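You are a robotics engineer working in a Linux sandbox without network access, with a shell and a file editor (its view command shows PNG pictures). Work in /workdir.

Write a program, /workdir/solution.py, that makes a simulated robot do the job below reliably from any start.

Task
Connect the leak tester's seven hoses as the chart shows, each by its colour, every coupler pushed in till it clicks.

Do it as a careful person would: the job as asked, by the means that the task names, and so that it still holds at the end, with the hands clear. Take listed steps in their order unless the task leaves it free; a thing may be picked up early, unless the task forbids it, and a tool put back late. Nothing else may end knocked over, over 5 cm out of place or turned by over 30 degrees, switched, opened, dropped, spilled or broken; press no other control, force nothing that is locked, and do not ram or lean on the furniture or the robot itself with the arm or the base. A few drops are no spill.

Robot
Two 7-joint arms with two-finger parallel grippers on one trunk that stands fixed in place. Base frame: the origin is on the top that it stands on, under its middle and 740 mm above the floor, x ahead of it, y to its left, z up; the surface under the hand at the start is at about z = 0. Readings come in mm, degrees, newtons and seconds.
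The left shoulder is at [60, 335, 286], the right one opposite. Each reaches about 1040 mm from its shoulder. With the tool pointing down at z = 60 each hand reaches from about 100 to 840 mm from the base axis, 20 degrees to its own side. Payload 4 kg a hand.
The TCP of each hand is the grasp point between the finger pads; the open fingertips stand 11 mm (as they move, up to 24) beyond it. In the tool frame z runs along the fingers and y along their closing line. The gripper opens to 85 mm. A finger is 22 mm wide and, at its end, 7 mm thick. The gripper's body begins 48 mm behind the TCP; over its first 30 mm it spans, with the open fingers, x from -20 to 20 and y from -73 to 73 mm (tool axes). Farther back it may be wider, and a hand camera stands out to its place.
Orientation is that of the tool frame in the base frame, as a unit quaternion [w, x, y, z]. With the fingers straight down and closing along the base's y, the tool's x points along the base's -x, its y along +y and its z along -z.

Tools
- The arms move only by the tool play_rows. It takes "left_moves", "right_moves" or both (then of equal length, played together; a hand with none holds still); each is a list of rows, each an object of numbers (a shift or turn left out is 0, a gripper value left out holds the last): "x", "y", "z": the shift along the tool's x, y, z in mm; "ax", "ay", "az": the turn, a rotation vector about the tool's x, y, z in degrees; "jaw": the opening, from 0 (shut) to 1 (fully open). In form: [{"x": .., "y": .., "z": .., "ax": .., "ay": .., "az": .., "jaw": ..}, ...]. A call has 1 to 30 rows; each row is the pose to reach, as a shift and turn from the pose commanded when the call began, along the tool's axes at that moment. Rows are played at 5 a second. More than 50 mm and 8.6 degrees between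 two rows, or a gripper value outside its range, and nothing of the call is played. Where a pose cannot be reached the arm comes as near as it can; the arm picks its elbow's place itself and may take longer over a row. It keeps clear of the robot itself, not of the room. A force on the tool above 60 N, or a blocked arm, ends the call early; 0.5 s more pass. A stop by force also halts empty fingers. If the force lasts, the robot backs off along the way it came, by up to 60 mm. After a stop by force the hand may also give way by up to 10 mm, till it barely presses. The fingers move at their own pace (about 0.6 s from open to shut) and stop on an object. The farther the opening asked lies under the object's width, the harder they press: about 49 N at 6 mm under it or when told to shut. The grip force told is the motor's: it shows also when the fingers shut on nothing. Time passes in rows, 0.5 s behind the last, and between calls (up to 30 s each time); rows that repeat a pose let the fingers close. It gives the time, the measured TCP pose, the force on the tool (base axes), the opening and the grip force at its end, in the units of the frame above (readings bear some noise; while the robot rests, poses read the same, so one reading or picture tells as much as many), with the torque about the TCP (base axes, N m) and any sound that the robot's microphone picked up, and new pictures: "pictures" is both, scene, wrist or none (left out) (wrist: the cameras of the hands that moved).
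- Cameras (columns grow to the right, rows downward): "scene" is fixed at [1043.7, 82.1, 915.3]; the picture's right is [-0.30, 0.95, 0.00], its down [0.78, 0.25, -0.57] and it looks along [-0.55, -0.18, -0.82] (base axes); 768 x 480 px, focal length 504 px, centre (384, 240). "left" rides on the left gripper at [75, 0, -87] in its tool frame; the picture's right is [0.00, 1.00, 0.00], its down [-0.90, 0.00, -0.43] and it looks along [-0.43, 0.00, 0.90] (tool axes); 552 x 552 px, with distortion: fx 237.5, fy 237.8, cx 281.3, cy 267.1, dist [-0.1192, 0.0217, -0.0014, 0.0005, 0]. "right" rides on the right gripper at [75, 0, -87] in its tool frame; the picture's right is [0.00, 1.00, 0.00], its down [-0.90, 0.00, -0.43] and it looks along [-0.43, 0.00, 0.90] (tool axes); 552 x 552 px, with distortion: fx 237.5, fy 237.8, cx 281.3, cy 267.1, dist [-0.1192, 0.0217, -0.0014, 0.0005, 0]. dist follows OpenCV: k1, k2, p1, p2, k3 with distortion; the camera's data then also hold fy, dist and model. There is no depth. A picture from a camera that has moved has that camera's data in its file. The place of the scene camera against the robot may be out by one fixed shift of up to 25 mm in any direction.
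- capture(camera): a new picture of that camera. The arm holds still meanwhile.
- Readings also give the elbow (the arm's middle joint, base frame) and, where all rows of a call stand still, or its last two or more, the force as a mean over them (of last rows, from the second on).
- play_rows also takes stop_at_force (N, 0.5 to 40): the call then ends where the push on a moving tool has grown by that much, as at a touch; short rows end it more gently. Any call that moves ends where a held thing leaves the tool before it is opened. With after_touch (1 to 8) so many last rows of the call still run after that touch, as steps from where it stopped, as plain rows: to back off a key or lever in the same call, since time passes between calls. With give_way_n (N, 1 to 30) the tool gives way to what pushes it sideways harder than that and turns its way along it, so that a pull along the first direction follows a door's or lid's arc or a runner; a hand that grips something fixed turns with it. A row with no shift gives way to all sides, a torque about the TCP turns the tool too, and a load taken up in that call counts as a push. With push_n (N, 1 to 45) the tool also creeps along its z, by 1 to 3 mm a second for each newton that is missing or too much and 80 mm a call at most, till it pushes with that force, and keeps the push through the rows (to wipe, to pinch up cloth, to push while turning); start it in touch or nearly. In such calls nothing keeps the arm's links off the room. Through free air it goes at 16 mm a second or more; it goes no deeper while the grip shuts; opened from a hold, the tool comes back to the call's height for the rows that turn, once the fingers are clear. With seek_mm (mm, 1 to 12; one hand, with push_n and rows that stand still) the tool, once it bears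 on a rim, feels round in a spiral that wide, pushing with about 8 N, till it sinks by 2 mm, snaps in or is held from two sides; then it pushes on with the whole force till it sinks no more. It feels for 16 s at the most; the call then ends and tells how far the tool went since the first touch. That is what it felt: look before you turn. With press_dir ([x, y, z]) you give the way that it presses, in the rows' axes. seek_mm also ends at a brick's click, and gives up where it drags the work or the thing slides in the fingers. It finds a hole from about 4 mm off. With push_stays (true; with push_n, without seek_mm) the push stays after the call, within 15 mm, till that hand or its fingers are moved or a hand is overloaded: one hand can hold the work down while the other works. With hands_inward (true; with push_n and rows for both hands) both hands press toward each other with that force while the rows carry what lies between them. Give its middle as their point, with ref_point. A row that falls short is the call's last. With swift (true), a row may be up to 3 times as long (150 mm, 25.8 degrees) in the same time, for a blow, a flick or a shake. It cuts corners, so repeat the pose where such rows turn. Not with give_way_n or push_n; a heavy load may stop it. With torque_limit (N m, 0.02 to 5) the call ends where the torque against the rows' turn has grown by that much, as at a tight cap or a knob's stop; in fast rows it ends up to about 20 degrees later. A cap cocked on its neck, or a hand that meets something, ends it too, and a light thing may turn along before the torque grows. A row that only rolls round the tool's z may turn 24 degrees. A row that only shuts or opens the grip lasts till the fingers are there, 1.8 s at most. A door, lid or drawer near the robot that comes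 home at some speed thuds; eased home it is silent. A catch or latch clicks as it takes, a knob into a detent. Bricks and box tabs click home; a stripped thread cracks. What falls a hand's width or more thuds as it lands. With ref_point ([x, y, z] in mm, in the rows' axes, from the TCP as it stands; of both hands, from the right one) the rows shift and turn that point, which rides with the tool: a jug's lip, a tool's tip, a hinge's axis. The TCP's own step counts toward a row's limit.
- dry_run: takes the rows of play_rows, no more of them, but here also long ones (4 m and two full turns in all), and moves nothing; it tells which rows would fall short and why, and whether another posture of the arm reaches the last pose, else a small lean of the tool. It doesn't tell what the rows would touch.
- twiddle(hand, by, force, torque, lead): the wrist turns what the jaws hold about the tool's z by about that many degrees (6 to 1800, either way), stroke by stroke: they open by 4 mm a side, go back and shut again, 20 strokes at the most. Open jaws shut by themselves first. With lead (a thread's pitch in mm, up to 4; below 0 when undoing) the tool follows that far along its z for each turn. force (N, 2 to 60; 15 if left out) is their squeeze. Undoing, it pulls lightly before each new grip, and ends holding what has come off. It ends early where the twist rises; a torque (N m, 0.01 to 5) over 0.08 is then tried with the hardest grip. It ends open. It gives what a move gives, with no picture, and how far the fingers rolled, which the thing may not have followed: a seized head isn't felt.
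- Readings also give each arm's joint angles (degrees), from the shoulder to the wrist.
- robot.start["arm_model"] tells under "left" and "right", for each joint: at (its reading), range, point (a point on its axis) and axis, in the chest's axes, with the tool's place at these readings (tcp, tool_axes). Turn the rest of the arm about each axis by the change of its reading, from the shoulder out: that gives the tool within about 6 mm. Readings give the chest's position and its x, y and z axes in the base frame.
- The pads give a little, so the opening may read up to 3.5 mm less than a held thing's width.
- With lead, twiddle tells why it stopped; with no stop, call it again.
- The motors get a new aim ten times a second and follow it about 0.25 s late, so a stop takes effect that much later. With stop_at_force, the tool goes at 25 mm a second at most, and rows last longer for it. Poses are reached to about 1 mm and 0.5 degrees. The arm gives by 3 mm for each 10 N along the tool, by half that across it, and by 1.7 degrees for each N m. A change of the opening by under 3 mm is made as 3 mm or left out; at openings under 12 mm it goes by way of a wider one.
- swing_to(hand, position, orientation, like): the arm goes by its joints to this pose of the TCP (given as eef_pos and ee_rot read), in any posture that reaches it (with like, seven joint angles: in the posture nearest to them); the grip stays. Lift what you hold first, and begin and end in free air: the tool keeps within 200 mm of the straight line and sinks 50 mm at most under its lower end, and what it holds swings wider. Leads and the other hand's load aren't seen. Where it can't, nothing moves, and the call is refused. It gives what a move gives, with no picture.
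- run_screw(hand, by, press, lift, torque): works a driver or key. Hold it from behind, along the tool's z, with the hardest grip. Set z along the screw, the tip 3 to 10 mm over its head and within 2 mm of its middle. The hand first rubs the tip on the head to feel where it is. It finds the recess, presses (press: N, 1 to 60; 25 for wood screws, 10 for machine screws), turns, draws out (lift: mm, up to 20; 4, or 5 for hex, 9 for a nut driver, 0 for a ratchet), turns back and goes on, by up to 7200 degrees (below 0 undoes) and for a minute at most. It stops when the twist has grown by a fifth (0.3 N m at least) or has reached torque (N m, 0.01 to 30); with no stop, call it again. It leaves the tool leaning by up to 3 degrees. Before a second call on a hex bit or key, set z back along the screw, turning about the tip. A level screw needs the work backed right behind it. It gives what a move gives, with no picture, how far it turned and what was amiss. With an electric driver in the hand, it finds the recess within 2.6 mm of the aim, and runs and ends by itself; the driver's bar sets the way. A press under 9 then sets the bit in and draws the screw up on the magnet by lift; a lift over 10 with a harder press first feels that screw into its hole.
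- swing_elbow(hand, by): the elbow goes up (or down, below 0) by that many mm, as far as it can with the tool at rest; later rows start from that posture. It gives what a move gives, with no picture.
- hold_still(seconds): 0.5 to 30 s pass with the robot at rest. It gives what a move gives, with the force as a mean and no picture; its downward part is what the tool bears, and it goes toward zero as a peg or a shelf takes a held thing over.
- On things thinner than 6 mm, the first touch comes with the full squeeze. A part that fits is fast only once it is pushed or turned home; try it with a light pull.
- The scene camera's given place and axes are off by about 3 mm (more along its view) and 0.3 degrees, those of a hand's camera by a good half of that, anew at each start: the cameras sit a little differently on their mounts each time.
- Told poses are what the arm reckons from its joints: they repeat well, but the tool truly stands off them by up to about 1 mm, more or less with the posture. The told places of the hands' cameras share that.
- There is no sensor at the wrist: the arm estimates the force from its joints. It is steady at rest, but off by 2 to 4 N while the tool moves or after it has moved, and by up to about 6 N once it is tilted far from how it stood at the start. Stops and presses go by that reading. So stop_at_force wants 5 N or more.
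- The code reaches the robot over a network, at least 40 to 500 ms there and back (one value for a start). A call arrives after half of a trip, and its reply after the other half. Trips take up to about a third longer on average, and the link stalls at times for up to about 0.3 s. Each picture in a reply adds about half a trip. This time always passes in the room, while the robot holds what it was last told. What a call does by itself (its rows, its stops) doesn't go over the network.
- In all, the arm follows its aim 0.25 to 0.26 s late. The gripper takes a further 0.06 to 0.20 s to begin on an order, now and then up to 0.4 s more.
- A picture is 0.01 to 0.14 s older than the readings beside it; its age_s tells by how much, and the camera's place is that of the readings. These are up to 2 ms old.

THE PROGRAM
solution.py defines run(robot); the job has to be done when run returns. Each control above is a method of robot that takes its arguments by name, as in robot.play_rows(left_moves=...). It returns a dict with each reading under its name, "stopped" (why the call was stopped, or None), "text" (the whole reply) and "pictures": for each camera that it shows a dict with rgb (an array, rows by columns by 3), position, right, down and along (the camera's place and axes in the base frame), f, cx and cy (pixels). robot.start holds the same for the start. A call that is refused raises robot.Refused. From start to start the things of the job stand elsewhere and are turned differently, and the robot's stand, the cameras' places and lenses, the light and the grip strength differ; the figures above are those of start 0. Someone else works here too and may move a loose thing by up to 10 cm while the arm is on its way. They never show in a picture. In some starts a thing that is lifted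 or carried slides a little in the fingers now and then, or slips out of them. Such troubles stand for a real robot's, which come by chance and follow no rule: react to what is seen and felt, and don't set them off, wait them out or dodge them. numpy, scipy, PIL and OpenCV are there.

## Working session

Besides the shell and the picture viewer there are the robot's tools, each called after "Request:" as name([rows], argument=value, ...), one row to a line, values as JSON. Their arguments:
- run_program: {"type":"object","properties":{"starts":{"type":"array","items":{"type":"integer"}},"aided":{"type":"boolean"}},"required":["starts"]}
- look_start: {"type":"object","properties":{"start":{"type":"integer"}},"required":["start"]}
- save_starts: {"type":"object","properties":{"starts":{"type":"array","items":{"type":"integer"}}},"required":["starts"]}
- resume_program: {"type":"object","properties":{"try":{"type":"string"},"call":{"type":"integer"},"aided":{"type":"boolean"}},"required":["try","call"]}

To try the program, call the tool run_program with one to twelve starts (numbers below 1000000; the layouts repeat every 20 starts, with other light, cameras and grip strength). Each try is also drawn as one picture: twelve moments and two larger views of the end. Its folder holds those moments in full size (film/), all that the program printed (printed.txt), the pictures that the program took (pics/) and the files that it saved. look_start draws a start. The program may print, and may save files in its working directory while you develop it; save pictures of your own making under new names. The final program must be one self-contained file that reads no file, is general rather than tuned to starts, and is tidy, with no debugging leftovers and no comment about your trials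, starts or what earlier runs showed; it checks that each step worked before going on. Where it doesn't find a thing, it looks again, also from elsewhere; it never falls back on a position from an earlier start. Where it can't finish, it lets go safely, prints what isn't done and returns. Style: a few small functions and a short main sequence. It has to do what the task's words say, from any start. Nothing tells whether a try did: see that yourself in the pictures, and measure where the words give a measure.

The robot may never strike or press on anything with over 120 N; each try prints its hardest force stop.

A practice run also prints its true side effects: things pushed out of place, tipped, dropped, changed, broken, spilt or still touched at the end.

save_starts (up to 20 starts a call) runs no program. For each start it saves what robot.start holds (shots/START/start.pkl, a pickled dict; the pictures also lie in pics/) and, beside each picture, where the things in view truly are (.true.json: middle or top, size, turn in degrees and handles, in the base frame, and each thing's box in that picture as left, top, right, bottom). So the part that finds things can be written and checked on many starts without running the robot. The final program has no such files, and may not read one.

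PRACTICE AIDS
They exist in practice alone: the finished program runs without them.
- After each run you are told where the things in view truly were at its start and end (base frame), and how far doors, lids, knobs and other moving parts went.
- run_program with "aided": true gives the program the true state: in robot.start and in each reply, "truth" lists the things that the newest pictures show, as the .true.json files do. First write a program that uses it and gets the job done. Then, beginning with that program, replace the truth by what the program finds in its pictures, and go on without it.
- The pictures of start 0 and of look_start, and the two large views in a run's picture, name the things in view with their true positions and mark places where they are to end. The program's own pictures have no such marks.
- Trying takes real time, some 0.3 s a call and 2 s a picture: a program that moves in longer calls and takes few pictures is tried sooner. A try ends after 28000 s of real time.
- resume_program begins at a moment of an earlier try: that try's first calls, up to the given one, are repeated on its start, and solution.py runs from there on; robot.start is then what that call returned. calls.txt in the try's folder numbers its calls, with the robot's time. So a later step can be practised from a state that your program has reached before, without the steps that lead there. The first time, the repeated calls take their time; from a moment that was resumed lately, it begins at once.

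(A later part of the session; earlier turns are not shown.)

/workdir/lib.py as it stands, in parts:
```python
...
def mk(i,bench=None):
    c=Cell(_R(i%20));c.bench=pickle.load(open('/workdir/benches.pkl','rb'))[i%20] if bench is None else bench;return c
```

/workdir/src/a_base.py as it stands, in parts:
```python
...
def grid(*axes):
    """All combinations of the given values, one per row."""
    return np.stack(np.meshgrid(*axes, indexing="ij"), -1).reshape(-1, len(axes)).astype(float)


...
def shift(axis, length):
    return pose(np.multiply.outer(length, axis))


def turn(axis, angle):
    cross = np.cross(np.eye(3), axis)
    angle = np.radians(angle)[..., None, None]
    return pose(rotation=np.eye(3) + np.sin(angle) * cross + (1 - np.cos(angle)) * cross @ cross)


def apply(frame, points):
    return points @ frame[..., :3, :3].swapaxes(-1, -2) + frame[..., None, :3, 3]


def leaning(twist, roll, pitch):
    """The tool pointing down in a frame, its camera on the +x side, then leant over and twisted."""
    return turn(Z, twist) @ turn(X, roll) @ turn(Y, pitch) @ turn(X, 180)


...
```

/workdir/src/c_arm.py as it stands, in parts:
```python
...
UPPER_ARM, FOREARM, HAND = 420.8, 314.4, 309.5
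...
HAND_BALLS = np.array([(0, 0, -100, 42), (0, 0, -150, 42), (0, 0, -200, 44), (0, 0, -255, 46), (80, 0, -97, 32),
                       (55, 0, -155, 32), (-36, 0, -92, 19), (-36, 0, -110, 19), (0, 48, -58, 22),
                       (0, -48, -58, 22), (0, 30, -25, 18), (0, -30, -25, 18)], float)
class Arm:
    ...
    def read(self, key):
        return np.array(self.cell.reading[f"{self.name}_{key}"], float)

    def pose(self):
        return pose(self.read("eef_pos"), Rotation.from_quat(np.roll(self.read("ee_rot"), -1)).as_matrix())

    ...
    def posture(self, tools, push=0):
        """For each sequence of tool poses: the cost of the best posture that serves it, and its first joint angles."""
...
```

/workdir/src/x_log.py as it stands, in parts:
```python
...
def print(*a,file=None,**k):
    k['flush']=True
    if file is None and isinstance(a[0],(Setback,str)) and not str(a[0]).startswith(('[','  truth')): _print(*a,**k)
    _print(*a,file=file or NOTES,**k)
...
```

```bash
cd /workdir && cat src/c_arm.py
```

```text
# ---------------------------------------------------------------- moving

UPPER_ARM, FOREARM, HAND = 420.8, 314.4, 309.5
SWIVELS = np.arange(-60, 61, 7.5)
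TORQUES = np.array([39, 39, 39, 39, 9, 9, 9]) * 1000
HAND_BALLS = np.array([(0, 0, -100, 42), (0, 0, -150, 42), (0, 0, -200, 44), (0, 0, -255, 46), (80, 0, -97, 32),
                       (55, 0, -155, 32), (-36, 0, -92, 19), (-36, 0, -110, 19), (0, 48, -58, 22),
                       (0, -48, -58, 22), (0, 30, -25, 18), (0, -30, -25, 18)], float)


class Arm:
    """One arm: its kinematics, the room around it and its moves."""

    def __init__(self, cell, name):
        self.cell, self.name = cell, name
        model = cell.reading["arm_model"][name]
        chest = pose(cell.reading["chest position"], np.array(cell.reading["chest axes"]).T)
        self.zero, self.limits = np.array(model["at"]), np.array(model["range"])
        self.points = apply(chest, np.array(model["point"]))
        self.axes = unit(np.array(model["axis"]) @ chest[:3, :3].T)
        self.tool = chest @ pose(model["tcp"], np.array(model["tool_axes"]).T)
        self.shoulder, self.sense = np.r_[self.points[0, :2], self.points[1, 2]], -np.sign(self.axes[0, 2])
        self.aim, self.parked, self.squints = self.pose(), False, []

    def read(self, key):
        return np.array(self.cell.reading[f"{self.name}_{key}"], float)

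    def pose(self):
        return pose(self.read("eef_pos"), Rotation.from_quat(np.roll(self.read("ee_rot"), -1)).as_matrix())

    def forward(self, joints):
        """Joint points, joint axes and tool pose for each row of joint angles."""
        moved, points, axes = np.eye(4)[None].repeat(len(joints), 0), [], []
        for point, axis, angle in zip(self.points, self.axes, (joints - self.zero).T):
            points.append(moved[:, :3, :3] @ point + moved[:, :3, 3])
            axes.append(moved[:, :3, :3] @ axis)
            moved = moved @ pose(point) @ turn(axis, angle) @ pose(-point)
        return np.stack(points, 1), np.stack(axes, 1), moved @ self.tool

    def inverse(self, tools, swivels):
        """Joint angles for tool poses with the elbow swung so far from upright, and whether they reach them."""
        line = tools[:, :3, 3] - HAND * tools[:, :3, 2] - self.shoulder
        span = norm(line, axis=1, keepdims=True)
        length, line, swivels = span.clip(200, 730), line / span, np.radians(swivels)[:, None]
        along, up = (UPPER_ARM ** 2 - FOREARM ** 2 + length ** 2) / (2 * length), unit(Z - line[:, 2:] * line)
        side = np.cos(swivels) * up + np.sin(swivels) * np.cross(line, up)
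        elbow = along * line + np.sqrt(UPPER_ARM ** 2 - along ** 2) * side
        frame, joints = np.eye(4), []
        for link in (elbow, length * line - elbow, tools[:, :3, 2]):
            x, y, z = (link[:, None] @ frame[..., :3, :3])[:, 0].T
            spin, bend = np.degrees([np.arctan2(y, x), np.arctan2(np.hypot(x, y), z)])
            frame = frame @ turn(Z, spin) @ turn(Y, bend)
            joints += [self.sense * spin, bend]
        x, y, _ = (tools[:, None, :3, 0] @ frame[:, :3, :3])[:, 0].T
        joints = np.c_[-joints[0], np.stack(joints[1:], 1), self.sense * np.degrees(np.arctan2(-y, -x))]
        for _ in range(2):
            points, axes, got = self.forward(joints)
            slope = np.concatenate([np.cross(axes, got[:, None, :3, 3] - points) / HAND, axes], 2)
            error = np.c_[(tools - got)[:, :3, 3] / HAND, np.cross(got[:, :3, :3], tools[:, :3, :3], axis=1).sum(2) / 2]
            step = np.linalg.solve(slope.swapaxes(1, 2) @ slope + 1e-3 * np.eye(6), error[..., None])
            joints = joints + np.degrees(slope @ step)[..., 0]
        within = ((joints > self.limits[:, 0] + 2) & (joints < self.limits[:, 1] - 2)).all(1)
        return joints, within & (span == length)[:, 0]

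    def balls(self, joints):
        """Balls that enclose the arm and its hand, for each row of joint angles, and the tool poses."""
        points, axes, tools = self.forward(joints)
        centres, radii = zip(*[(points[:, k] + t * (points[:, k + 2] - points[:, k]) + side * self.sense * axes[:, k + 2], 53)
                               for k, sides in ((1, (0, 50)), (3, (-22, 22))) for t in np.linspace(.25, 1, 6) for side in sides])
        centres = np.concatenate([np.stack(centres, 1), apply(tools, HAND_BALLS[:, :3])], 1)
        return centres, np.r_[radii, HAND_BALLS[:, 3]], tools

    def room(self, joints, floor=None):
        """The least gap to the tester, the table and the robot; with a floor, also the fingertips' gap to it."""
        centres, radii, tools = self.balls(joints)
        local = apply(inv(self.cell.bench), centres)
        boxes = [*FIXTURES, *(PORTS[port] + [(0, -4, -4), (56, 4, 4)] for port in self.cell.plugged)]
        gaps = [box_gaps(local, boxes), local[..., 2], norm(centres[..., :2], axis=-1) - 45]
        for arm in self.cell.arms:
            column = np.c_[np.tile(arm.shoulder[:2], (centres[..., 0].size, 1)), centres[..., 2].clip(0, 290).ravel()]
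            gap = norm(centres - column.reshape(centres.shape), axis=-1) - 65
            gap[:, :12] += 500 * (arm is self)
            gaps.append(gap)
        tips = apply(inv(self.cell.bench) @ tools, grid([0], [0] if floor is None else (-35, 0, 35), [12]))
        gap = np.minimum((np.min(gaps, 0) - radii).min(1), box_gaps(tips, FIXTURES).min(1) - 13)
        if floor is not None:
            gap = np.min([gap, box_gaps(tips, FIXTURES[-1:]).min(1) - 40, tips[:, 1, 2] - floor], 0)
            others, sizes, _ = self.other.balls(self.other.read("joint angles")[None])
            apart = norm(centres[:, :, None] - others[0, ::2], axis=-1) - radii[:, None] - sizes[::2]
            gap = np.minimum(gap, apart.min((1, 2)) - 40)
        return gap

    @property
    def other(self):
        return next(arm for arm in self.cell.arms if arm is not self)

    def strength(self, joints):
        """How hard the joints let the fingers push toward the tester."""
        points, axes, tools = self.forward(joints)
        levers = np.cross(axes, apply(tools, 17 * Z[None]) - points) @ self.cell.bench[:3, 0]
        return (TORQUES / np.abs(levers).clip(1)).min(1)

    def posture(self, tools, push=0):
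        """For each sequence of tool poses: the cost of the best posture that serves it, and its first joint angles."""
        shape = (len(tools), len(SWIVELS), tools.shape[1])
        swivels = np.broadcast_to(SWIVELS[:, None], shape).ravel()
        joints, reached = self.inverse(np.broadcast_to(tools[:, None], shape + (4, 4)).reshape(-1, 4, 4), swivels)
        gap = np.full(len(joints), -1.)
        gap[reached] = self.room(joints[reached])
        cost = np.where(gap > 0, 6 * np.exp(-gap / 8), np.inf) + (swivels / 45) ** 2
        cost += np.exp((12 - joints[:, [3, 5]]).clip(max=30) / 6).sum(1) + (np.abs(joints[:, [4, 6]]) / 140).sum(1) ** 2
        cost = cost.reshape(shape).max(2)
        if push:
            cost += push * ((50 - self.strength(joints[shape[2] - 1::shape[2]])).clip(0) / 4).reshape(cost.shape) ** 2
        return cost.min(1), joints.reshape(shape + (7,))[np.arange(len(tools)), cost.argmin(1), 0]

    def route(self, goal, floor):
        """Joint-space corners of a clear way from the present posture to the goal."""
        start, random = self.read("joint angles"), self.cell.random
        needed = min(12, self.room(np.array([start, goal]), floor).min() - 3)
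        if self.room(np.linspace(start, goal, 40), floor).min() > needed:
            return np.array([start, goal])
        best, spread = np.linspace(start, goal, 4), np.array([0, 1, 1, 0])[:, None] * (10 + np.abs(goal - start) / 6)
        for attempt in range(20):
            ways = (best + spread * random.normal(size=(80, 4, 7)) * random.uniform(0, 1.5, (80, 1, 1)))
            ways = np.r_[best[None], ways.clip(*self.limits.T)]
            steps = np.linspace(ways[:, :-1], ways[:, 1:], 14, axis=2)
            lack = (needed - self.room(steps.reshape(-1, 7), floor)).clip(0).reshape(len(ways), -1)
            pick = (10 * lack.sum(1) + norm(np.diff(ways, axis=1), axis=2).sum(1)).argmin()
            best = ways[pick]
            if attempt >= 3 and not lack[pick].any():
                return best
        raise Setback(f"no clear way for the {self.name} arm")

    def swing(self, tool, like=None):
        """One swing to a tool pose, in the posture nearest to these joint angles or to the present ones."""
        orientation = np.roll(Rotation.from_matrix(tool[:3, :3]).as_quat(), 1)
        like = self.read("joint angles") if like is None else like
        stopped = self.cell.call("swing_to", hand=self.name, position=tool[:3, 3].tolist(),
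                                 orientation=orientation.tolist(), like=like.tolist())["stopped"]
        self.aim = self.pose() if stopped else tool
        if stopped:
            raise Setback(f"the {self.name} arm was stopped: {stopped}")

    def travel(self, goal, floor=70, tool=None):
        """Goes by a clear way to these joint angles, or to a tool pose close to them."""
        corners = self.route(goal, floor)
        stops = np.array([stop for a, b in zip(corners, corners[1:])
                          for stop in np.linspace(a, b, 2 + int(np.abs(b - a)[:6].max() / 60))[1:]])
        tools = self.forward(stops)[2]
        tools[-1] = tools[-1] if tool is None else tool
        for aim, stop in zip(tools, stops):
            self.swing(aim, stop)

    def joints_for(self, tools, push):
        cost, joints = self.posture(np.array([tools]), push)
        if np.isinf(cost[0]):
            raise Setback(f"out of the {self.name} arm's reach")
        return joints[0]

    def go(self, *tools, push=0):
        """Goes to the first tool pose, in a posture that also serves the others."""
        goal = self.joints_for(tools, push)
        self.other.park()
        self.parked = False
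        self.travel(goal, tool=tools[0])

    def carry(self, *tools):
        """Takes a held thing straight to the first tool pose, in a posture that can push at the last."""
        aim, start = self.aim, self.read("joint angles")
        change, swing = as_row(inv(aim) @ tools[0]), self.joints_for(tools, 1) - start
        if np.abs(swing).max() > 170:
            raise Setback("the hand would have to turn over")
        for part in np.linspace(0, 1, 2 + int(max(norm(change[:3]) / 25, np.abs(swing).max() / 20)))[1:]:
            self.swing(aim @ as_pose(part * change), start + part * swing)
            if norm(self.read("contact_force")) > 15:
                raise Setback("the hose is caught")

    def park(self):
        """Folds the arm up over its own shoulder."""
        if not self.parked:
            self.travel(np.array([-20, -5, 0, 72, 0, 100, self.read("joint angles")[6]]))
            self.parked = True

    def play(self, steps, opening=None, **options):
        """Plays rows of shifts and turns; tells whether they ran without a stop."""
        rows = [dict(zip(("x", "y", "z", "ax", "ay", "az"), step)) for step in np.array(steps, float).tolist()]
        if opening is not None:
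            rows[0]["jaw"] = opening / 85
        stopped = self.cell.call("play_rows", **{f"{self.name}_moves": rows}, **options)["stopped"]
        if stopped or "push_n" in options:
            self.aim = self.pose()
        return not stopped

    def slide(self, tool, step=25, **options):
        """Moves in a straight line; tells whether it got there without a stop."""
        change, self.aim = as_row(inv(self.aim) @ tool), tool
        count = min(30, 1 + int(max(norm(change[:3]) / step, norm(change[3:]) / 6)))
        return self.play(np.linspace(0, change, count + 1)[1:], **options)

    def jaws(self, opening):
        self.play([[]], opening)

    def look(self):
        """A picture, its camera set straight by what it has shown of the fingers so far."""
        view = HandView(self.cell.call("capture", camera=self.name)["pictures"][self.name], self.cell.bench)
        view.pose = view.pose @ shift(X, np.median(self.squints or [0]))
        return view


class Cell:
    """The robot, its latest reading and where the bench stands."""

    def __init__(self, robot):
        self.robot, self.reading, self.bench = robot, robot.start, np.eye(4)
        self.plugged, self.clicks, self.pops, self.random = set(), 0, 0, np.random.default_rng(0)
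        self.arms = [Arm(self, name) for name in ("left", "right")]

    def call(self, control, **arguments):
        try:
            reply = getattr(self.robot, control)(**arguments)
        except self.robot.Refused as refusal:
            raise Setback(str(refusal)) from None
        self.reading = {**self.reading, **reply}
        heard = " ".join(line for line in reply["text"].splitlines() if line.startswith("heard"))
        self.clicks, self.pops = self.clicks + ("snap" in heard), self.pops + ("pop" in heard)
        return self.reading
```

```bash
cd /workdir && cat src/d_job.py; cat src/x_log.py
```

```text
# ---------------------------------------------------------------- planning

# Grips: twist, roll, pitch, and the place along the hose (0 is the coupler's sleeve).
DIRECT = grid([0], (-4, 0, 4), (0, 5, 10, 15, 25, 35), [0])
SHIFTING = grid((-25, 0, 25, 155, 180, 205), [0], range(-50, 41, 10), range(8))
IN_PORT = grid([0], range(-48, 49, 8), (0, 5, 10, 20, 30, 40), [0])
TIP_CORNERS = grid((-11, 11), (-21, 21), [FINGERTIP])


def grip_tools(frames, grips):
    """The tool poses for these grips at these frames, the fingertips past the axis but clear of the table."""
    twist, roll, pitch, _ = grips.T
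    along = -np.cos(np.radians(twist)) * np.sign(pitch) * (np.abs(pitch) - 10).clip(0) / 4
    tools = frames @ shift(X, along) @ leaning(twist, roll, pitch) @ shift(Z, 10 - FINGERTIP)
    lowest = apply(tools, TIP_CORNERS)[..., 2].min(1)
    return tools @ shift(Z, (1.2 - lowest).clip(0) / tools[:, 2, 2].clip(max=-.3))


def with_hover(tools):
    return np.stack([tools @ shift(Z, -HOVER), tools], -3)


def crowding(views, tools, opening):
    """From 0 to 1, how surely something lies where the fingertips would come down and shut."""
    x, side, part, up = grid(range(-12, 13, 2), (-1, 1), np.linspace(0, 1, 6), (2, 8)).T
    y = side * (11.5 + part * (np.reshape(opening, (-1, 1)) / 2 - 4))
    points = apply(tools, np.stack(np.broadcast_arrays(x, y, FINGERTIP - up), -1))
    return 1 - np.exp(-15 * occupied(views, points).mean(1))


def plan_plug(arm, port, holds):
    """For each way of holding: the cost of plugging into the port, and the best roll about the port's axis."""
    rolls = np.arange(-45, 46, 9.)
    ends = arm.cell.bench @ pose(PORTS[port] + [(NOSE + STANDOFF, 0, 35), (NOSE - NIPPLE, 0, 0)])
    tools = ends @ (turn(X, rolls)[:, None] @ holds[:, None, None])
    cost = arm.posture(tools.reshape(-1, 2, 4, 4), 1)[0].reshape(len(holds), -1) + (rolls / 24) ** 2
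    return cost.min(1), rolls[cost.argmin(1)]


def plan_grip(cell, views, hose, port, grips, daring):
    """The best of these grips: its cost, crowding, arm, tool pose and place. Daring varies the choice."""
    twist, roll, pitch, place = grips.T
    tools = grip_tools(hose[place.astype(int)], grips)
    nudged = (tools[:, None] @ shift(X, np.array([-3., 0, 3]))).reshape(-1, 4, 4)
    crowded = crowding(views, nudged, OPENING - 6).reshape(-1, 3).min(1)
    cost = 16 * crowded + daring * cell.random.random(len(grips)) + (roll / (30 if grips is IN_PORT else 5)) ** 2
    cost += 4 * np.sin(np.radians(twist)) ** 2 + (np.abs(twist) > 90) + np.abs(pitch - 10) / 12 + place
    if grips is SHIFTING:
        fingers = apply(tools, grid(range(-12, 13, 4), range(-20, 21, 2), range(-40, 9, 6)))
        cost += 60 * occupied(views, fingers).mean(1)
    costs = np.array([cost + arm.posture(with_hover(tools), 4 * (grips is IN_PORT))[0] + 2 * arm.parked for arm in cell.arms])
    if grips is DIRECT:
        costs += [plan_plug(arm, port, inv(hose[0]) @ tools)[0] for arm in cell.arms]
    arm, best = np.unravel_index(costs.argmin(), costs.shape)
    note("plan", port, len(grips), cell.arms[arm].name[0], costs.min(1), grips[best].astype(int), "crowd %.2f" % crowded[best])
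    return costs.min(), crowded[best], cell.arms[arm], tools[best], place[best]


def plan_way_down(arm, views, tool):
    """How far to the side the shut fingers come down, so as to pass the hoses that hang over a coupler; else 0."""
    asides = np.array([-14., 14, -27, 27, -40, 40])
    tools = tool @ shift(Y, asides)
    column = apply(tools, grid(range(-12, 13, 4), range(-10, 11, 2), range(-48, 1, 4)))
    taken = occupied(views, column).mean(1)
    cost = 100 * taken + np.abs(asides) / 20 + arm.posture(with_hover(tools @ shift(Z, -POISE)))[0].clip(max=20) / 4
    note("way down", (100 * taken))
    return asides[cost.argmin()] if taken[:2].max() > .003 else 0


def plan_lay_down(arm, views, colour, hold, port, mate):
    """The tool pose that lays the held coupler on a free spot on its own side of the other end, at mate."""
    cell, tool = arm.cell, arm.pose()
    here, side = inv(cell.bench) @ tool @ inv(hold), 1 if port == max(CHART[colour]) else -1
    x, y, yaw = grid(range(75, 200, 15), here[1, 3] + np.arange(-90, 91, 15), range(-50, 51, 25)).T
    frames = cell.bench @ pose(np.c_[x, y, 0 * x + AXIS_HEIGHT]) @ turn(Z, yaw)
    tools = frames @ hold
    tools = shift(Z, 2 - apply(tools, TIP_CORNERS)[..., 2].min(1)) @ tools
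    around = apply(frames, grid(range(-36, 30, 4), range(-26, 27, 4), (-4, 2, 14, 26, 38)))
    way = np.linspace(tool[:3, 3], tools[:, :3, 3], 12, axis=1)[:, :, None] * (1, 1, 0) + grid((-8, 0, 8), (-8, 0, 8), (30, 42))
    cost = 80 * occupied(views, around, colour).mean(1) + 20 * occupied(views, way.reshape(len(x), -1, 3), colour).mean(1)
    cost += 2 * views[0].sample(1 - views[0].seen, around).mean(1) + np.hypot(x - here[0, 3], y - here[1, 3]) / 60
    cost += (60 - side * (y - mate[1])).clip(0) / 5 + (np.hypot(x - mate[0], y - mate[1]) - 150).clip(0) / 25
    cost += np.abs(yaw + 15 * side) / 50 + np.abs(yaw - heading(here)) / 80 + np.abs(x - 100) / 100
    best = np.argsort(cost)[:250]
    usual = leaning(0, 0, 3) @ shift(Z, -17)
    cost = cost[best] + arm.posture(np.stack([tool + 0 * tools[best], tools[best]], 1))[0].clip(max=99)
    plugging = np.array([plan_plug(each, port, usual[None])[0].clip(max=99) for each in cell.arms])
    taking = [each.posture(with_hover(frames[best] @ usual))[0] for each in cell.arms]
    cost += (taking + plugging - plugging.min()).min(0).clip(max=x[best] / 10)
    best = best[cost.argmin()]
    note("lay down", x[best], y[best].round(), yaw[best], cost.min().round(1))
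    return tools[best]


# ---------------------------------------------------------------- looking for the work

def survey(cell, x, y):
    """Three pictures of the table round this spot, by the arm that gets there most easily."""
    twist, roll, pitch = grid((-30, 0, 30), range(-45, 46, 15), (-30, -15, 0, 15)).T
    places = pose([(0, 45, 0), (0, 0, 0), (0, -45, 0)]) @ turn(Y, np.array([0., 18, 0])) @ shift(Z, np.array([-190., -205, -190]))
    tools = cell.bench @ pose((x, y, 0)) @ leaning(twist, roll, pitch)[:, None] @ places
    costs = np.array([arm.posture(tools)[0] + (twist / 30) ** 2 + (roll / 15) ** 2 + (pitch / 20) ** 2
                      + 4 * arm.parked for arm in cell.arms])
    arm, best = np.unravel_index(costs.argmin(), costs.shape)
    arm, views = cell.arms[arm], []
    arm.go(*tools[best])
    for tool in tools[best]:
        if views:
            arm.swing(tool)
        views.append(arm.look())
    return views


def sits_in(cell, frame, port):
    """Whether a coupler at this frame is in the port, home or not."""
    local = inv(cell.bench @ pose(PORTS[port])) @ frame
    return local[0, 3] < NOSE + 6 and norm(local[1:3, 3]) < 13 and local[0, 0] > .8


def assign(cell, ends, vacant):
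    """Which end goes into which port: each to its own side of the hose's bend, unless it sits in a port."""
    if len(ends) == 2:
        first, second = inv(cell.bench) @ ends
        ports = vacant if np.cross((first + second)[:3, 0], (second - first)[:3, 3])[2] > 0 else vacant[::-1]
    else:
        ports = sorted(vacant, key=lambda port: norm(inv(cell.bench)[:3] @ ends[0][:, 3] - PORTS[port]))
    if any(sits_in(cell, end, port) for end, port in zip(ends, ports[::-1])):
        ports = ports[::-1]
    return dict(zip(ports, ends))


def find_ends(cell, colour):
    """Two pictures of a hose, and the frames of its couplers that are not home yet, by their ports."""
    vacant, middle = [port for port in CHART[colour] if port not in cell.plugged], PORTS[list(CHART[colour]), 1].mean()
    for look, (x, y) in enumerate(((55, -10), (130, -10), (70, -170), (70, 150), (55, -40))):
        views = survey(cell, x + cell.random.uniform(-8, 8), np.clip(middle + y, 0, 730) + cell.random.uniform(-15, 15))
        ends = find_couplers(views, cell.bench, colour, cell.plugged)[:len(vacant)]
        note_found(cell, colour, ends)
        if len(ends) == len(vacant) or ends and look:
            return views, assign(cell, ends, vacant)
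    raise Setback(f"no loose {colour} coupler in sight")


# ---------------------------------------------------------------- handling

def holding(arm):
    return arm.read("finger_force") > 15 and arm.read("opening") > 2


def look_closely(arm, colour, frame, tool, insist):
    """From right above: the coupler's frame, and the tool pose and opening that leave the fingers most room."""
    view = arm.look()

    def score(tries):
        return match([view], colour, tries) - (norm((tries - frame)[:, :3, 3], axis=1) / 25) ** 2

    tries = frame @ pose(grid(range(-10, 11, 2), range(-10, 11, 2), [0]))
    found, clarity = climb(score, tries[score(tries).argmax()], (1, 1, 0, 0, 0, 4))
    note("hover", (inv(frame) @ found)[:2, 3], round(heading(inv(frame) @ found)), round(clarity, 2))
    if clarity < .2 and not insist:
        raise Setback(f"the {colour} coupler is no longer where it was")
    along, across, narrower = grid((-3, 0, 3), (-2, 0, 2), (0, 4, 8)).T
    tools = found @ shift(X, along) @ shift(Y, across) @ inv(frame) @ tool
    cost = 4 * crowding([view], tools, OPENING - narrower) + (along / 6) ** 2 + (np.abs(across) + narrower / 2) ** 2 / 25
    return found, tools[cost.argmin()], OPENING - narrower[cost.argmin()]


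def close_in(arm, tool, aside, opening):
    """Comes down, if need be shut beside the grip and sweeping in, sinks and shuts; tells how far it stayed short."""
    arm.jaws(0 if aside else opening)
    arm.swing(tool @ pose((0, aside, -62)))
    arm.slide(tool @ pose((0, aside, -POISE)), 5, stop_at_force=12)
    short = (inv(arm.pose()) @ tool)[2, 3]
    if short < POISE + 3:
        arm.slide(tool @ shift(Z, -POISE), 8, opening=opening)
        arm.slide(tool, 5, stop_at_force=12)
        short = (inv(arm.pose()) @ tool)[2, 3]
    if short > 6.5:
        raise Setback("something is in the fingers' way")
    arm.jaws(0)
    note("shut", round(short, 1), arm.read("opening"), "aside", aside, opening)
    if not holding(arm) or arm.read("opening") > 18:
        raise Setback("the fingers have not shut on one coupler or hose")
    return short


def hold_on(arm, frame):
    """The tool's pose in the frame of the coupler that it has just centred between its fingers."""
    across = arm.pose()[:3, 1]
    axis = unit(frame[:3, 0] - (frame[:3, 0] @ across) * across)
    origin = frame[:3, 3] - ((frame - arm.pose())[:3, 3] @ across) * across
    side = unit(np.cross(Z, axis))
    return inv(pose(origin, np.c_[axis, side, np.cross(axis, side)])) @ arm.pose()


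def line_up(arm, port, hold):
    """Brings the held coupler in front of its port; gives the port's frame as seen past the coupler."""
    frame = arm.cell.bench @ pose(PORTS[port])
    arm.carry(frame @ pose((NOSE + STANDOFF, 0, 35)) @ hold, frame @ shift(X, NOSE - NIPPLE) @ hold)
    for height in (0, 15):
        arm.swing(frame @ pose((NOSE + STANDOFF, 0, height)) @ hold)
        if not holding(arm) or arm.read("opening") < 13:
            raise Setback("the coupler has slipped out of the fingers")
        view = arm.look()
        held = pose((arm.pose() @ inv(hold))[:3, 3], frame[:3, :3]) @ turn(X, np.degrees(np.arctan2(-hold[2, 1], -hold[1, 1])))
        squint = off_centre(view, held)
        arm.squints.append(np.median(arm.squints or [0]) + squint)
        view.pose = view.pose @ shift(X, squint)
        found, score = find_port(view, frame)
        note("port", (inv(frame) @ found)[:2, 3], round(score, 2), "squint", arm.squints[-1], "strength", arm.strength(arm.read("joint angles")[None]))
        if score > .35:
            return found
    return frame


def depth_in(arm, frame, hold):
    return NOSE - (inv(frame) @ arm.pose() @ inv(hold))[0, 3]


def feel_for_hole(arm, frame, hold):
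    """Touches the port's rim, then tries spots round its middle till the nipple goes deeper than that."""
    depths, start = [], -9
    for y, z in ((0, 6.5), (0, -1), (0, -4), (0, 2), (2.7, -1), (-2.7, -1), (0, -7), (0, 5)):
        arm.swing(frame @ pose((NOSE - start, y, z)) @ hold)
        arm.play([[]] * (5 if depths else 8), push_n=10, press_dir=(-hold[0, :3]).tolist())
        depths.append(depth_in(arm, frame, hold))
        note("touch", y, z, *state(arm, frame, hold))
        start = min(depths) - 4
        if depths[-1] > 17:
            break
        if depths[-1] > min(depths) + 2:
            return
    arm.swing(frame @ shift(X, NOSE + STANDOFF) @ hold)
    raise Setback("the coupler does not find the hole")


def press(arm, frame, hold, clicks):
    """Pushes till it clicks: steadily at first, keeping the yielding wrist straight, then in ever firmer strokes."""
    def straight(step):
        return pose((arm.pose() @ inv(hold))[:3, 3], frame[:3, :3]) @ pose(step) @ hold

    arm.swing(straight((0, 0, 0)))
    deepest, strokes = depth_in(arm, frame, hold) + 14, [34, 42, 48, 53, 55]
    for _ in range(16):
        force, lead = arm.read("contact_force") @ frame[:3, :3], as_row(inv(arm.pose()) @ arm.aim)
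        if arm.cell.clicks > clicks or not strokes or depth_in(arm, frame, hold) > deepest:
            break
        if force[0] < 23 and norm(lead[:3]) < 22:
            arm.slide(arm.aim @ inv(arm.pose()) @ straight(np.r_[-7 if force[0] < 14 else -4, force[1:] / 5]))
        else:
            arm.play(np.outer((.4, .8, 1, 1, 1, .3, 0), lead * (strokes.pop(0) / max(force[0], 19) - 1)))
        note("press", *state(arm, frame, hold), len(strokes))
    arm.swing(straight((0, 0, 0)))
    return arm.cell.clicks > clicks


def lift(arm, frame):
    """Draws the held coupler's nose out from under whatever covers it, then lifts it above the ports."""
    back = pose(25 * frame[:3, 0] * (1, 1, 0) + 6 * Z) @ arm.aim
    if arm.posture(back[None, None])[0] < 8:
        arm.slide(back, stop_at_force=15)
    if not arm.slide(shift(Z, max(25, 82 - frame[2, 3])) @ arm.aim, stop_at_force=15):
        raise Setback("the hose is caught")


def lay_down(arm, tool):
    """Draws the held thing low over the table, under the hanging hoses, to this tool pose."""
    arm.slide(shift(Z, max(0, tool[2, 3] + 18 - arm.aim[2, 3])) @ arm.aim, stop_at_force=15)
    arm.slide(shift(Z, 18) @ tool, 10, stop_at_force=20)
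    arm.slide(shift(Z, tool[2, 3] - arm.aim[2, 3]) @ arm.aim, 5, stop_at_force=15)


def let_go(arm):
    """Opens the fingers and rises clear of the hoses, working the hand free if one of them holds it back."""
    if holding(arm):
        arm.jaws(OPENING)
    for opening in (60, 85, 10) * 4:
        free = arm.slide(arm.aim @ shift(Z, -np.clip(120 - arm.aim[2, 3], 0, 70)), stop_at_force=12)
        arm.jaws(60 if free else opening)
        if free and arm.slide(shift(Z, max(1, 200 - arm.aim[2, 3])) @ arm.aim, stop_at_force=12):
            return
        slack = 20 * unit(arm.read("contact_force") + 1e-3) + arm.cell.random.normal(0, 12, 3) * (1, 1, 0)
        note("caught", force_in(arm), slack)
        arm.slide(pose(slack) @ arm.aim @ turn(Z, arm.cell.random.normal(0, 15)), stop_at_force=15)


def choose(cell, views, colour, ends, tries):
    """The port to work at, how to grip for it, and where the hose's other end is in the bench frame."""
    plans = []
    for port, frame in ends.items():
        other = sum(CHART[colour]) - port
        mate = (inv(cell.bench) @ ends[other])[:3, 3] if other in ends else PORTS[other] + (NOSE - NIPPLE, 0, 0)
        seated = sits_in(cell, frame, port)
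        hose = pose(np.r_[frame[:2, 3], PORTS[port, 2]], cell.bench[:3, :3]) if seated else frame
        cost, *plan = plan_grip(cell, views, hose[None], port, IN_PORT if seated else DIRECT, 2 * tries)
        spread = np.sign(other - port) * (mate[1] - PORTS[port, 1])
        landing = PORTS[port, 1] + np.sign(other - port) * max(spread, 70)
        covered = sum(np.exp(-((landing - PORTS[done, 1]) / 35) ** 2) for done in cell.plugged)
        rank = min(cost, 25) + 15 * covered + max(0, 115 - spread) / 12 + 4 * tries * cell.random.random() - 99 * seated
        plans.append((rank, cost, port, hose, mate, seated, *plan))
    _, cost, port, frame, mate, seated, crowded, arm, tool, place = min(plans, key=lambda plan: plan[0])
    direct = seated or not (np.isinf(cost) or tries % 2 == 0 and (tries or crowded > .9))
    if not direct:
        cost, _, arm, tool, place = plan_grip(cell, views, follow_hose(views, colour, frame)[0], port, SHIFTING, 2 * tries)
    if np.isinf(cost):
        raise Setback(f"a {colour} coupler lies out of reach")
    return port, frame, mate, seated, direct, arm, tool, place


def connect(cell, colour, tries):
    """One try at a hose: plugs a coupler in, or lays it where it can be taken better."""
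    views, ends = find_ends(cell, colour)
    port, frame, mate, seated, direct, arm, tool, place = choose(cell, views, colour, ends, tries)
    port_frame, clicks = cell.bench @ pose(PORTS[port]), cell.clicks
    aside, opening = plan_way_down(arm, views, tool), OPENING - 4
    arm.go(*with_hover(tool), push=4 * seated)
    try:
        if not place:
            frame, tool, opening = look_closely(arm, colour, frame, tool, tries > 0)
        firm = close_in(arm, tool, aside, opening) < 2.5 and arm.read("opening") > 13.5
        hold = hold_on(arm, frame) if direct else inv(level(frame, frame[2, 3])) @ arm.pose()
        if not seated:
            try:
                if not (direct and firm):
                    raise Setback(f"the {colour} coupler needs another grip")
                lift(arm, frame)
                rolled = turn(X, plan_plug(arm, port, hold[None])[1][0]) @ hold
                port_frame = line_up(arm, port, rolled)
                feel_for_hole(arm, port_frame, rolled)
                hold = rolled
            except Setback:
                if holding(arm):
                    lay_down(arm, plan_lay_down(arm, views, colour, hold, port, mate))
                raise
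        if not press(arm, port_frame, hold, clicks):
            raise Setback(f"the {colour} coupler has not clicked yet")
        cell.plugged.add(port)
        note("PLUGGED", port)
    finally:
        let_go(arm)


def run(robot):
    cell = Cell(robot)
    views = {name: View(picture) for name, picture in robot.start["pictures"].items()}
    cell.bench = find_bench(views.values())[0]
    cell.bench = find_bench([views["left"], views["right"]], cell.bench)[0]
    beside = max(apply(inv(cell.bench), np.array([arm.shoulder for arm in cell.arms])), key=lambda shoulder: shoulder[0])
    tries = dict.fromkeys(sorted(CHART, key=CHART.get, reverse=bool(beside[1] < PORTS[:, 1].mean())), 0)
    for attempt in range(ATTEMPTS):
        unfinished = [colour for colour in tries if not cell.plugged.issuperset(CHART[colour])]
        if not unfinished:
            break
        colour = min(unfinished, key=lambda colour: tries[colour] // 8)
        note("==", colour, tries[colour], cell.reading["time"])
        try:
            connect(cell, colour, tries[colour])
            tries[colour] = 0
        except Setback as setback:
            note("!!", setback)
            tries[colour] += 1
    for arm in cell.arms:
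        try:
            arm.park()
        except Setback as setback:
            print(setback)
    print("not connected:", sorted(set(range(14)) - cell.plugged), "tries", attempt, "pops", cell.pops)

import pickle,time,os
np.set_printoptions(precision=1,suppress=True,linewidth=200)
NOTES=open('notes.txt','w')
_print=print
def print(*a,file=None,**k):
    k['flush']=True
    if file is None and isinstance(a[0],(Setback,str)) and not str(a[0]).startswith(('[','  truth')): _print(*a,**k)
    _print(*a,file=file or NOTES,**k)
def note(*a): _print(*[str(x).replace('array','') for x in a],file=NOTES,flush=True)
def yaw_of(f): return np.degrees(np.arctan2(f[1,0],f[0,0]))
def tool_angles(h): return Rotation.from_matrix((h@turn(X,180))[:3,:3]).as_euler('ZXY',degrees=True).round()
def force_in(arm): return arm.read('contact_force')@arm.cell.bench[:3,:3]
ATTEMPTS=36
def state(arm,frame,hold):
    e=inv(frame)@arm.pose()@inv(hold)
    return 'depth %.1f'%(NOSE-e[0,3]),e[1:3,3],Rotation.from_matrix(e[:3,:3]).as_rotvec(degrees=True).round().astype(int)+0,'F',force_in(arm).round().astype(int),*[l[:60] for l in arm.cell.reading['text'].split('\n') if l.startswith(('heard','stopped'))]
def note_found(cell,colour,found):
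    B=inv(cell.bench)
    note('found',*[f"{(B@f)[:3,3].round().astype(int)}y{yaw_of(B@f):.0f}"+(f"t{np.degrees(np.arcsin(f[2,0])):.0f}" if abs(f[2,0])>.01 else '') for f in found])
def note_truth(arm,colour,f):
    T=[t for t in arm.cell.reading.get('truth') or [] if t['name']==colour+' coupler']
    if T:
        t=min(T,key=lambda t:norm(t['centre']-f[:3,3]));g=pose(t['centre'])@turn(Z,t['yaw']-90)@shift(X,11);e=inv(g)@f
        print('  truth err',e[:3,3],round(yaw_of(e)),'tilt',t.get('tilt'),'z',t['centre'][2])
_call=Cell.call
LOG=[];CALLS=open('log.txt','w') if __name__!='solution' or 1 else None
def _logged(self,c,**k):
    try: r=_call(self,c,**k)
    except Setback as e:
        print(len(LOG),'REFUSED',c,e,file=CALLS,flush=True);raise
    LOG.append((c,k,{a:b for a,b in r.items() if a not in('pictures','arm_model')},self.bench))
    n=k.get('hand') or k.get('camera') or [a for a in k if a.endswith('moves')][0][:-6]
    if n=='scene': return r
    extra=[l for l in r['text'].split('\n') if not l.startswith(('left_','right_','time','chest','right j','left j','stops so far'))]
    print(len(LOG),c[:5],n[0],r['time'],apply(inv(self.bench),np.array([r[n+'_eef_pos']]))[0],np.round(r[n+'_joint angles']).astype(int),np.array(r[n+'_contact_force'])@self.bench[:3,:3],r[n+'_opening'],(r['stopped'] or '')[:70],[e for e in extra if not e.startswith('stopped')] if c!='capture' else '',file=CALLS,flush=True)
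    if c=='capture':
        pickle.dump(dict(pic=r['pictures'][n],bench=self.bench,truth=r.get('truth'),tool=[a for a in self.arms if a.name==n][0].pose()),open('cap%03d.pkl'%len(LOG),'wb'))
        print('[%d]'%len(LOG),end=' ')
    return r
Cell.call=_logged
```

```bash
cd /workdir && cat lib.py nt.sh z3.py r2.py caps.py pr.py
```

```text
import pickle,time,types,glob,sys
exec(''.join(open(f'/workdir/src/{n}.py').read() for n in ('a_base','b_see','c_arm','d_job')))
np.set_printoptions(precision=1,suppress=True,linewidth=170)
from dev import load,save,pic
def true_frames(truth):
    out=[]
    for t in truth or []:
        if 'coupler' in t['name']:
            f=pose(t['centre'])@turn(Z,t['yaw']-90)@shift(X,11)
            out.append((t['name'].split()[0],f,t.get('tilt')))
    return out
def yaw(f): return np.degrees(np.arctan2(f[1,0],f[0,0]))
QUIET=[False]
def note(*a):
    if not QUIET[0]: print(*[str(x).replace('array','') for x in a])
yaw_of=yaw
def cap(run,k): return pickle.load(open('/workdir/runs/%s/cap%03d.pkl'%(run,k),'rb'))
def hv(run,k):
    S=cap(run,k);return HandView(S['pic'],S['bench'])
class _R:
    def __init__(s,i): s.start=load(i)
def mk(i,bench=None):
    c=Cell(_R(i%20));c.bench=pickle.load(open('/workdir/benches.pkl','rb'))[i%20] if bench is None else bench;return c
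#!/bin/bash
grep -v -E "^(press|touch|    fit|way down|relaxed|  truth err)" runs/$1/notes.txt | sed -E 's/([0-9]\.[0-9]{2})[0-9]+/\1/g; s/ squint [-0-9.]+ strength \[[0-9. ]+\]//; s/ +/ /g; s/\[ /[/g; s/ \]/]/g; s/ crowd / c/; s/ 18 ([lr])/ \1/; s/ 480 ([lr])/ S\1/; s/ aside / a/; s/\] \[([0-9]+)\] found/,\1]/; s/\.0( |$)/\1/g; s/ \[inf inf\] \[0 -4 0 0\]/ X/; s/^plan/p/; s/ \(the readings.*//; s/; the commanded.*//; s/the fingers have not shut.*/EMPTY/; s/the [a-z]* coupler //; s/needs another grip/regrip/; s/^(== [a-z]+ [0-9]+) .*/\1/' | cut -c1-130 | tr '\n' '|' | sed 's/|==/\n==/g' | if [ -z "$2" ]; then sed -E '/PLUGGED/{s/\|p [^|]*//g;s/\|\[[0-9]+\] (hover|port)[^|]*//g;s/\|shut[^|]*//}'; else cat; fi; echo
from lib import *
import re
for i in range(12):
    c=mk(i);R=[]
    for l in open(f'runs/017_start{i}/log.txt'):
        m=re.match(r'(\d+) \w+ ([lr]) [\d.]+ \[.*?\] \[(.*?)\]',l)
        if m: R.append((m[2],int(m[1]),list(map(float,m[3].split())),'leant' in l))
    for a in c.arms:
        r=[x for x in R if x[0]==a.name[0]];q=np.array([x[2] for x in r]);C,rad,T=a.balls(q);L=apply(inv(c.bench),C);lo,hi=FIXTURES[3]
        g=(norm(np.maximum(0,np.maximum(lo-L,L-hi)),axis=-1)-rad)[:,:24].min(1);k=np.argsort(g)
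        ok=[j for j in k if not r[j][3]][:1]
        if g.min()<45: print(i,a.name,[(r[j][1],int(g[j]),q[j,1:3]) for j in ok],'leant',[int(g[j]) for j in k if r[j][3]])
for i in (0,3,11):
    c=mk(i)
    for port in (0,1,2,3,5,7,9,10,11,12,13):
        c.plugged={port-1,port+1}&set(range(14));s=''
        for a in c.arms:
            G=grid([0],range(-45,46,5),(0,5,10,15,20,30,40),[0]);tools=grip_tools(c.bench@pose(PORTS[port]+(29,0,0)),G)
            T=np.repeat(tools,len(SWIVELS),0);sw=np.tile(SWIVELS,len(G));q,ok=a.inverse(T,sw);ok&=a.room(q)>2
            st=np.where(ok,a.strength(q),0);k=st.argmax();k0=np.where(np.abs(sw)<=30,st,0).argmax()
            s+='  %s %.0f r%d p%d sw%d (%.0f)'%(a.name[0],st[k],*G[k//len(SWIVELS),1:3],sw[k],st[k0]) if ok.any() else '  -'
        print(i,port,s)
from lib import *
note_found=lambda *a:None
ims=[]
for run,a,b,colour,pl in (('012_start1',268,270,'green',{13,11,7,10,6}),('012_start1',64,66,'yellow',{13,11}),('012_start4',4,6,'red',set()),('012_start4',83,85,'red',set()),('012_start10',202,204,'orange',{11,9}),('012_start3',202,204,'green',{13,11,9,12,7,10}),('012_start0',117,119,'yellow',{11,9}),('012_start1',370,372,'white',{4,5})):
    c=mk(int(run.split('start')[1]));c.bench=cap(run,a)['bench'];c.plugged=pl
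    views=[hv(run,a),hv(run,b)];vac=[p for p in CHART[colour] if p not in pl]
    t=time.time();ends=assign(c,find_couplers(views,c.bench,colour,pl)[:len(vac)],vac)
    print(run,colour,{p:((inv(c.bench)@f)[:3,3].round(),round(heading(inv(c.bench)@f))) for p,f in ends.items()})
    port,frame,mate,seated,direct,arm,tool,place=choose(c,views,colour,ends,2);t1=time.time()-t
    arm.pose=lambda:tool
    hold=inv(level(frame,frame[2,3]))@tool
    T=plan_lay_down(arm,views,colour,hold,port,mate);print('   time %.1f %.1f'%(t1,time.time()-t-t1))
    im=views[0].rgb.astype(np.uint8).copy()
    for f in ends.values():
        for p in views[0].pixels(follow_hose(views,colour,f)[None,:,:3,3])[0]: cv2.circle(im,tuple(p.round().astype(int)),1,(255,0,255),-1)
    cv2.polylines(im,[views[0].pixels(apply(tool,np.array([(-11,-20,23),(11,-20,23),(11,20,23),(-11,20,23.)]))[None]).round().astype(np.int32)],1,(0,255,255),1)
    cv2.polylines(im,[views[0].pixels(apply(T@inv(hold),np.array([(-37,0,0),(0,-8,0),(20,0,0),(0,8,0.)]))[None]).round().astype(np.int32)],1,(255,255,255),1)
    ims.append(im[:320,40:512])
save('a',np.vstack([np.hstack(ims[k:k+4]) for k in (0,4)]))
# usage: caps.py run cols scale crop|- idx...
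import sys,pickle,cv2,numpy as np
run,cols,scale,crop=sys.argv[1],int(sys.argv[2]),float(sys.argv[3]),sys.argv[4]
ims=[]
for k in sys.argv[5:]:
    r=run
    if ':' in k: r,k=k.split(':')
    im=pickle.load(open('/workdir/runs/%s/cap%03d.pkl'%(r,int(k)),'rb'))['pic']['rgb'][...,::-1]
    if crop=='h': im=im[270:430,236:326]
    elif crop!='-': a=list(map(int,crop.split(',')));im=im[a[1]:a[3],a[0]:a[2]]
    im=cv2.resize(im,None,fx=scale,fy=scale,interpolation=cv2.INTER_AREA if scale<1 else cv2.INTER_CUBIC)
    cv2.putText(im,k,(3,14),0,.5,(255,0,255),1);ims.append(im)
while len(ims)%cols: ims.append(ims[0]*0)
cv2.imwrite('/workdir/v/a.png',np.vstack([np.hstack(ims[i:i+cols]) for i in range(0,len(ims),cols)]))
import sys,re
only='-f' in sys.argv
for run in [a for a in sys.argv[1:] if a[0]!='-']:
    print(run)
    for blk in open(f'runs/{run}/notes.txt').read().split('== ')[1:]:
        L=blk.split('\n');T=[float(l.split()[4]) for l in L if l.startswith('touch')]
        rows=[(float(l.split()[2]),int(re.search(r'F \[\s*(-?\d+)',l).group(1)),'*' if 'snap' in l else '!' if 'stopped: ' in l and 'None' not in l else '') for l in L if l.startswith('press')]
        if not rows or only and 'PLUGGED' in blk: continue
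        rim=min(T) if T else rows[0][0];st=re.findall(r'strength \[([0-9.]+)',blk)
        print(' ',L[0].split()[:2],re.findall(r'\[(\d+)\] (?:port|hover)',blk),st,'n%d'%len(T),' '.join('%.1f/%d%s'%(d-rim,f,s) for d,f,s in rows))
```

```bash
cd /workdir && python - <<'E'
import re
s=open('src/c_arm.py').read()
old='''        centres, radii = zip(*[(points[:, k] + t * (points[:, k + 2] - points[:, k]) + side * self.sense * axes[:, k + 2], 53)
                               for k, sides in ((1, (0, 50)), (3, (-22, 22))) for t in np.linspace(.25, 1, 6) for side in sides])
        centres = np.concatenate([np.stack(centres, 1), apply(tools, HAND_BALLS[:, :3])], 1)
        return centres, np.r_[radii, HAND_BALLS[:, 3]], tools
'''
new='''        links = [points[:, k] + part * (points[:, k + 2] - points[:, k]) + side * self.sense * axes[:, k + 2]
                 for k, sides in ((1, (0, 50)), (3, (-22, 22))) for part in np.linspace(.25, 1, 6) for side in sides]
        centres = np.concatenate([np.stack(links, 1), apply(tools, HAND_BALLS[:, :3])], 1)
        return centres, np.r_[[LINK_RADIUS] * len(links), HAND_BALLS[:, 3]], tools
'''
assert old in s
s=s.replace(old,new).replace("UPPER_ARM, FOREARM, HAND = 420.8, 314.4, 309.5","UPPER_ARM, FOREARM, HAND, LINK_RADIUS = 420.8, 314.4, 309.5, 48")
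open('src/c_arm.py','w').write(s)
E
python z3.py 2>&1 | head -60
cat > s1.py <<'E'
from lib import *
for i in range(20):
    c=mk(i);s=''
    for y in (48,100,184,376,437,566,647):
        twist, roll, pitch = grid((-30, 0, 30), range(-45, 46, 15), (-30, -15, 0, 15)).T
        places = pose([(0, 45, 0), (0, 0, 0), (0, -45, 0)]) @ turn(Y, np.array([0., 18, 0])) @ shift(Z, np.array([-190., -205, -190]))
        tools = c.bench @ pose((55, y, 0)) @ leaning(twist, roll, pitch)[:, None] @ places
        costs = np.array([arm.posture(tools)[0] + (twist / 30) ** 2 + (roll / 15) ** 2 + (pitch / 20) ** 2 for arm in c.arms])
        s+=' | '+' '.join('%s%.1f%s'%(n,k.min(),'' if k.argmin()==42 else str((int(twist[k.argmin()]),int(roll[k.argmin()]),int(pitch[k.argmin()]))).replace(' ','')) for n,k in zip('lr',costs) if k.min()<costs.min()+4)
    if i in(0,1,2,3,11,14,17): print(i,s)
E
python s1.py
```

```text
0 left [(616, 1, array([ 67., -14.]))] leant []
1 left [(136, -4, array([66.,  1.]))] leant []
2 left [(384, 0, array([68., -2.]))] leant []
3 right [(247, 17, array([62.,  0.]))] leant []
4 left [(475, -1, array([66., -2.]))] leant []
5 left [(517, 4, array([65., -2.]))] leant []
6 left [(578, 16, array([61., 37.]))] leant []
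7 left [(570, 1, array([66., -1.]))] leant []
8 left [(444, 5, array([65.,  0.]))] leant []
9 left [(564, 36, array([57., -4.]))] leant []
11 left [(548, 3, array([ 74., -53.]))] leant []
11 right [(167, -12, array([ 56., -38.]))] leant [-12, -10, -9, -9, -3, -1, 7]
0 0   l 42 r-5 p0 sw-30 (42)  r 70 r10 p40 sw45 (67)
0 1   l 39 r15 p5 sw-15 (39)  r 81 r10 p30 sw37 (81)
0 2   l 42 r-5 p0 sw-37 (41)  r 120 r5 p10 sw15 (120)
0 3   l 42 r5 p0 sw-30 (42)  r 121 r15 p15 sw22 (121)
0 5   l 40 r10 p0 sw-37 (39)  r 95 r20 p20 sw37 (95)
0 7   l 40 r-10 p0 sw37 (39)  r 76 r20 p20 sw30 (76)
0 9   l 42 r-5 p0 sw30 (42)  r 62 r20 p15 sw15 (62)
0 10   l 43 r5 p0 sw37 (42)  r 57 r25 p15 sw30 (57)
0 11   l 42 r10 p0 sw37 (41)  r 48 r15 p40 sw-52 (47)
0 12   l 42 r10 p0 sw37 (42)  r 45 r25 p15 sw-15 (45)
0 13   l 42 r10 p0 sw30 (42)  -
3 0   l 35 r-25 p5 sw15 (35)  r 42 r-10 p0 sw-30 (42)
3 1   l 46 r-25 p15 sw15 (46)  r 41 r-15 p5 sw-45 (40)
3 2   l 49 r-15 p40 sw52 (48)  r 42 r-10 p0 sw-37 (41)
3 3   l 56 r-20 p5 sw7 (56)  r 43 r-10 p0 sw-45 (41)
3 5   l 69 r-20 p15 sw-30 (69)  r 41 r10 p0 sw-30 (41)
3 7   l 84 r-20 p20 sw-37 (84)  r 40 r0 p0 sw-60 (39)
3 9   l 110 r-15 p20 sw-30 (110)  r 41 r-10 p0 sw30 (41)
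3 10   l 124 r-15 p15 sw-22 (124)  r 42 r-5 p0 sw30 (42)
3 11   l 122 r-5 p10 sw-15 (122)  r 43 r5 p0 sw37 (42)
3 12   l 80 r0 p20 sw-22 (80)  r 41 r5 p0 sw30 (41)
3 13   l 69 r-10 p40 sw-45 (68)  r 42 r5 p0 sw30 (42)
11 0   -  r 43 r-10 p0 sw-45 (43)
11 1   -  r 41 r5 p5 sw-37 (41)
11 2   -  r 41 r10 p0 sw-30 (41)
11 3   -  r 42 r-10 p0 sw30 (42)
11 5   l 38 r-5 p0 sw0 (38)  r 45 r5 p0 sw37 (44)
11 7   l 45 r-25 p5 sw-52 (43)  r 45 r5 p0 sw30 (45)
11 9   l 45 r5 p30 sw-52 (44)  r 43 r5 p0 sw22 (43)
11 10   l 46 r-10 p0 sw-37 (44)  r 42 r5 p0 sw15 (42)
11 11   l 47 r5 p40 sw-60 (44)  r 38 r10 p0 sw7 (38)
11 12   l 46 r15 p40 sw-45 (43)  r 35 r10 p0 sw-7 (35)
11 13   l 46 r-35 p30 sw52 (46)  -
0  | l0.8 r0.9(0,0,15) | l0.4 r0.8(0,0,15) | l0.1 r0.8 | l0.1 r0.7 | l0.1 r0.7 | l0.2 r1.9(0,15,0) | l0.2 r1.9(0,15,0)
1  | l0.8 r0.8(0,0,15) | l0.3 r0.8(0,0,15) | l0.1 r0.8 | l0.1 r0.7 | l0.1 r0.7 | l0.2 r1.9(0,15,0) | l0.2 r3.5(-30,15,15)
2  | l0.8 r0.9(0,0,15) | l0.3 r0.8(0,0,15) | l0.1 r0.8 | l0.1 r0.7 | l0.1 r0.7 | l0.2 r1.9(0,15,0) | l0.2 r3.4(-30,15,15)
3  | l3.7(30,-15,15) r0.4 | l1.8(0,-15,0) r0.3 | l1.9(0,-15,0) r0.1 | l0.7 r0.1 | l0.7 r0.1 | l0.8 r0.2 | l0.8(0,0,15) r0.6
11  | r0.3 | r0.2 | r0.1 | l0.3 r0.2 | l0.3 r0.2 | l0.2 r1.2(30,0,0) | l0.1 r1.4(0,15,0)
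14  | l3.8(30,-15,15) r0.4 | l1.8(0,-15,0) r0.3 | l1.9(0,-15,0) r0.1 | l0.7 r0.1 | l0.7 r0.1 | l0.8 r0.2 | l0.8(0,0,15) r0.6
17  | l0.8 r0.8(0,0,15) | l0.3 r0.8(0,0,15) | l0.1 r0.8 | l0.1 r0.7 | l0.1 r0.7 | l0.2 r1.9(0,15,0) | l0.2 r3.4(-30,15,15)
```

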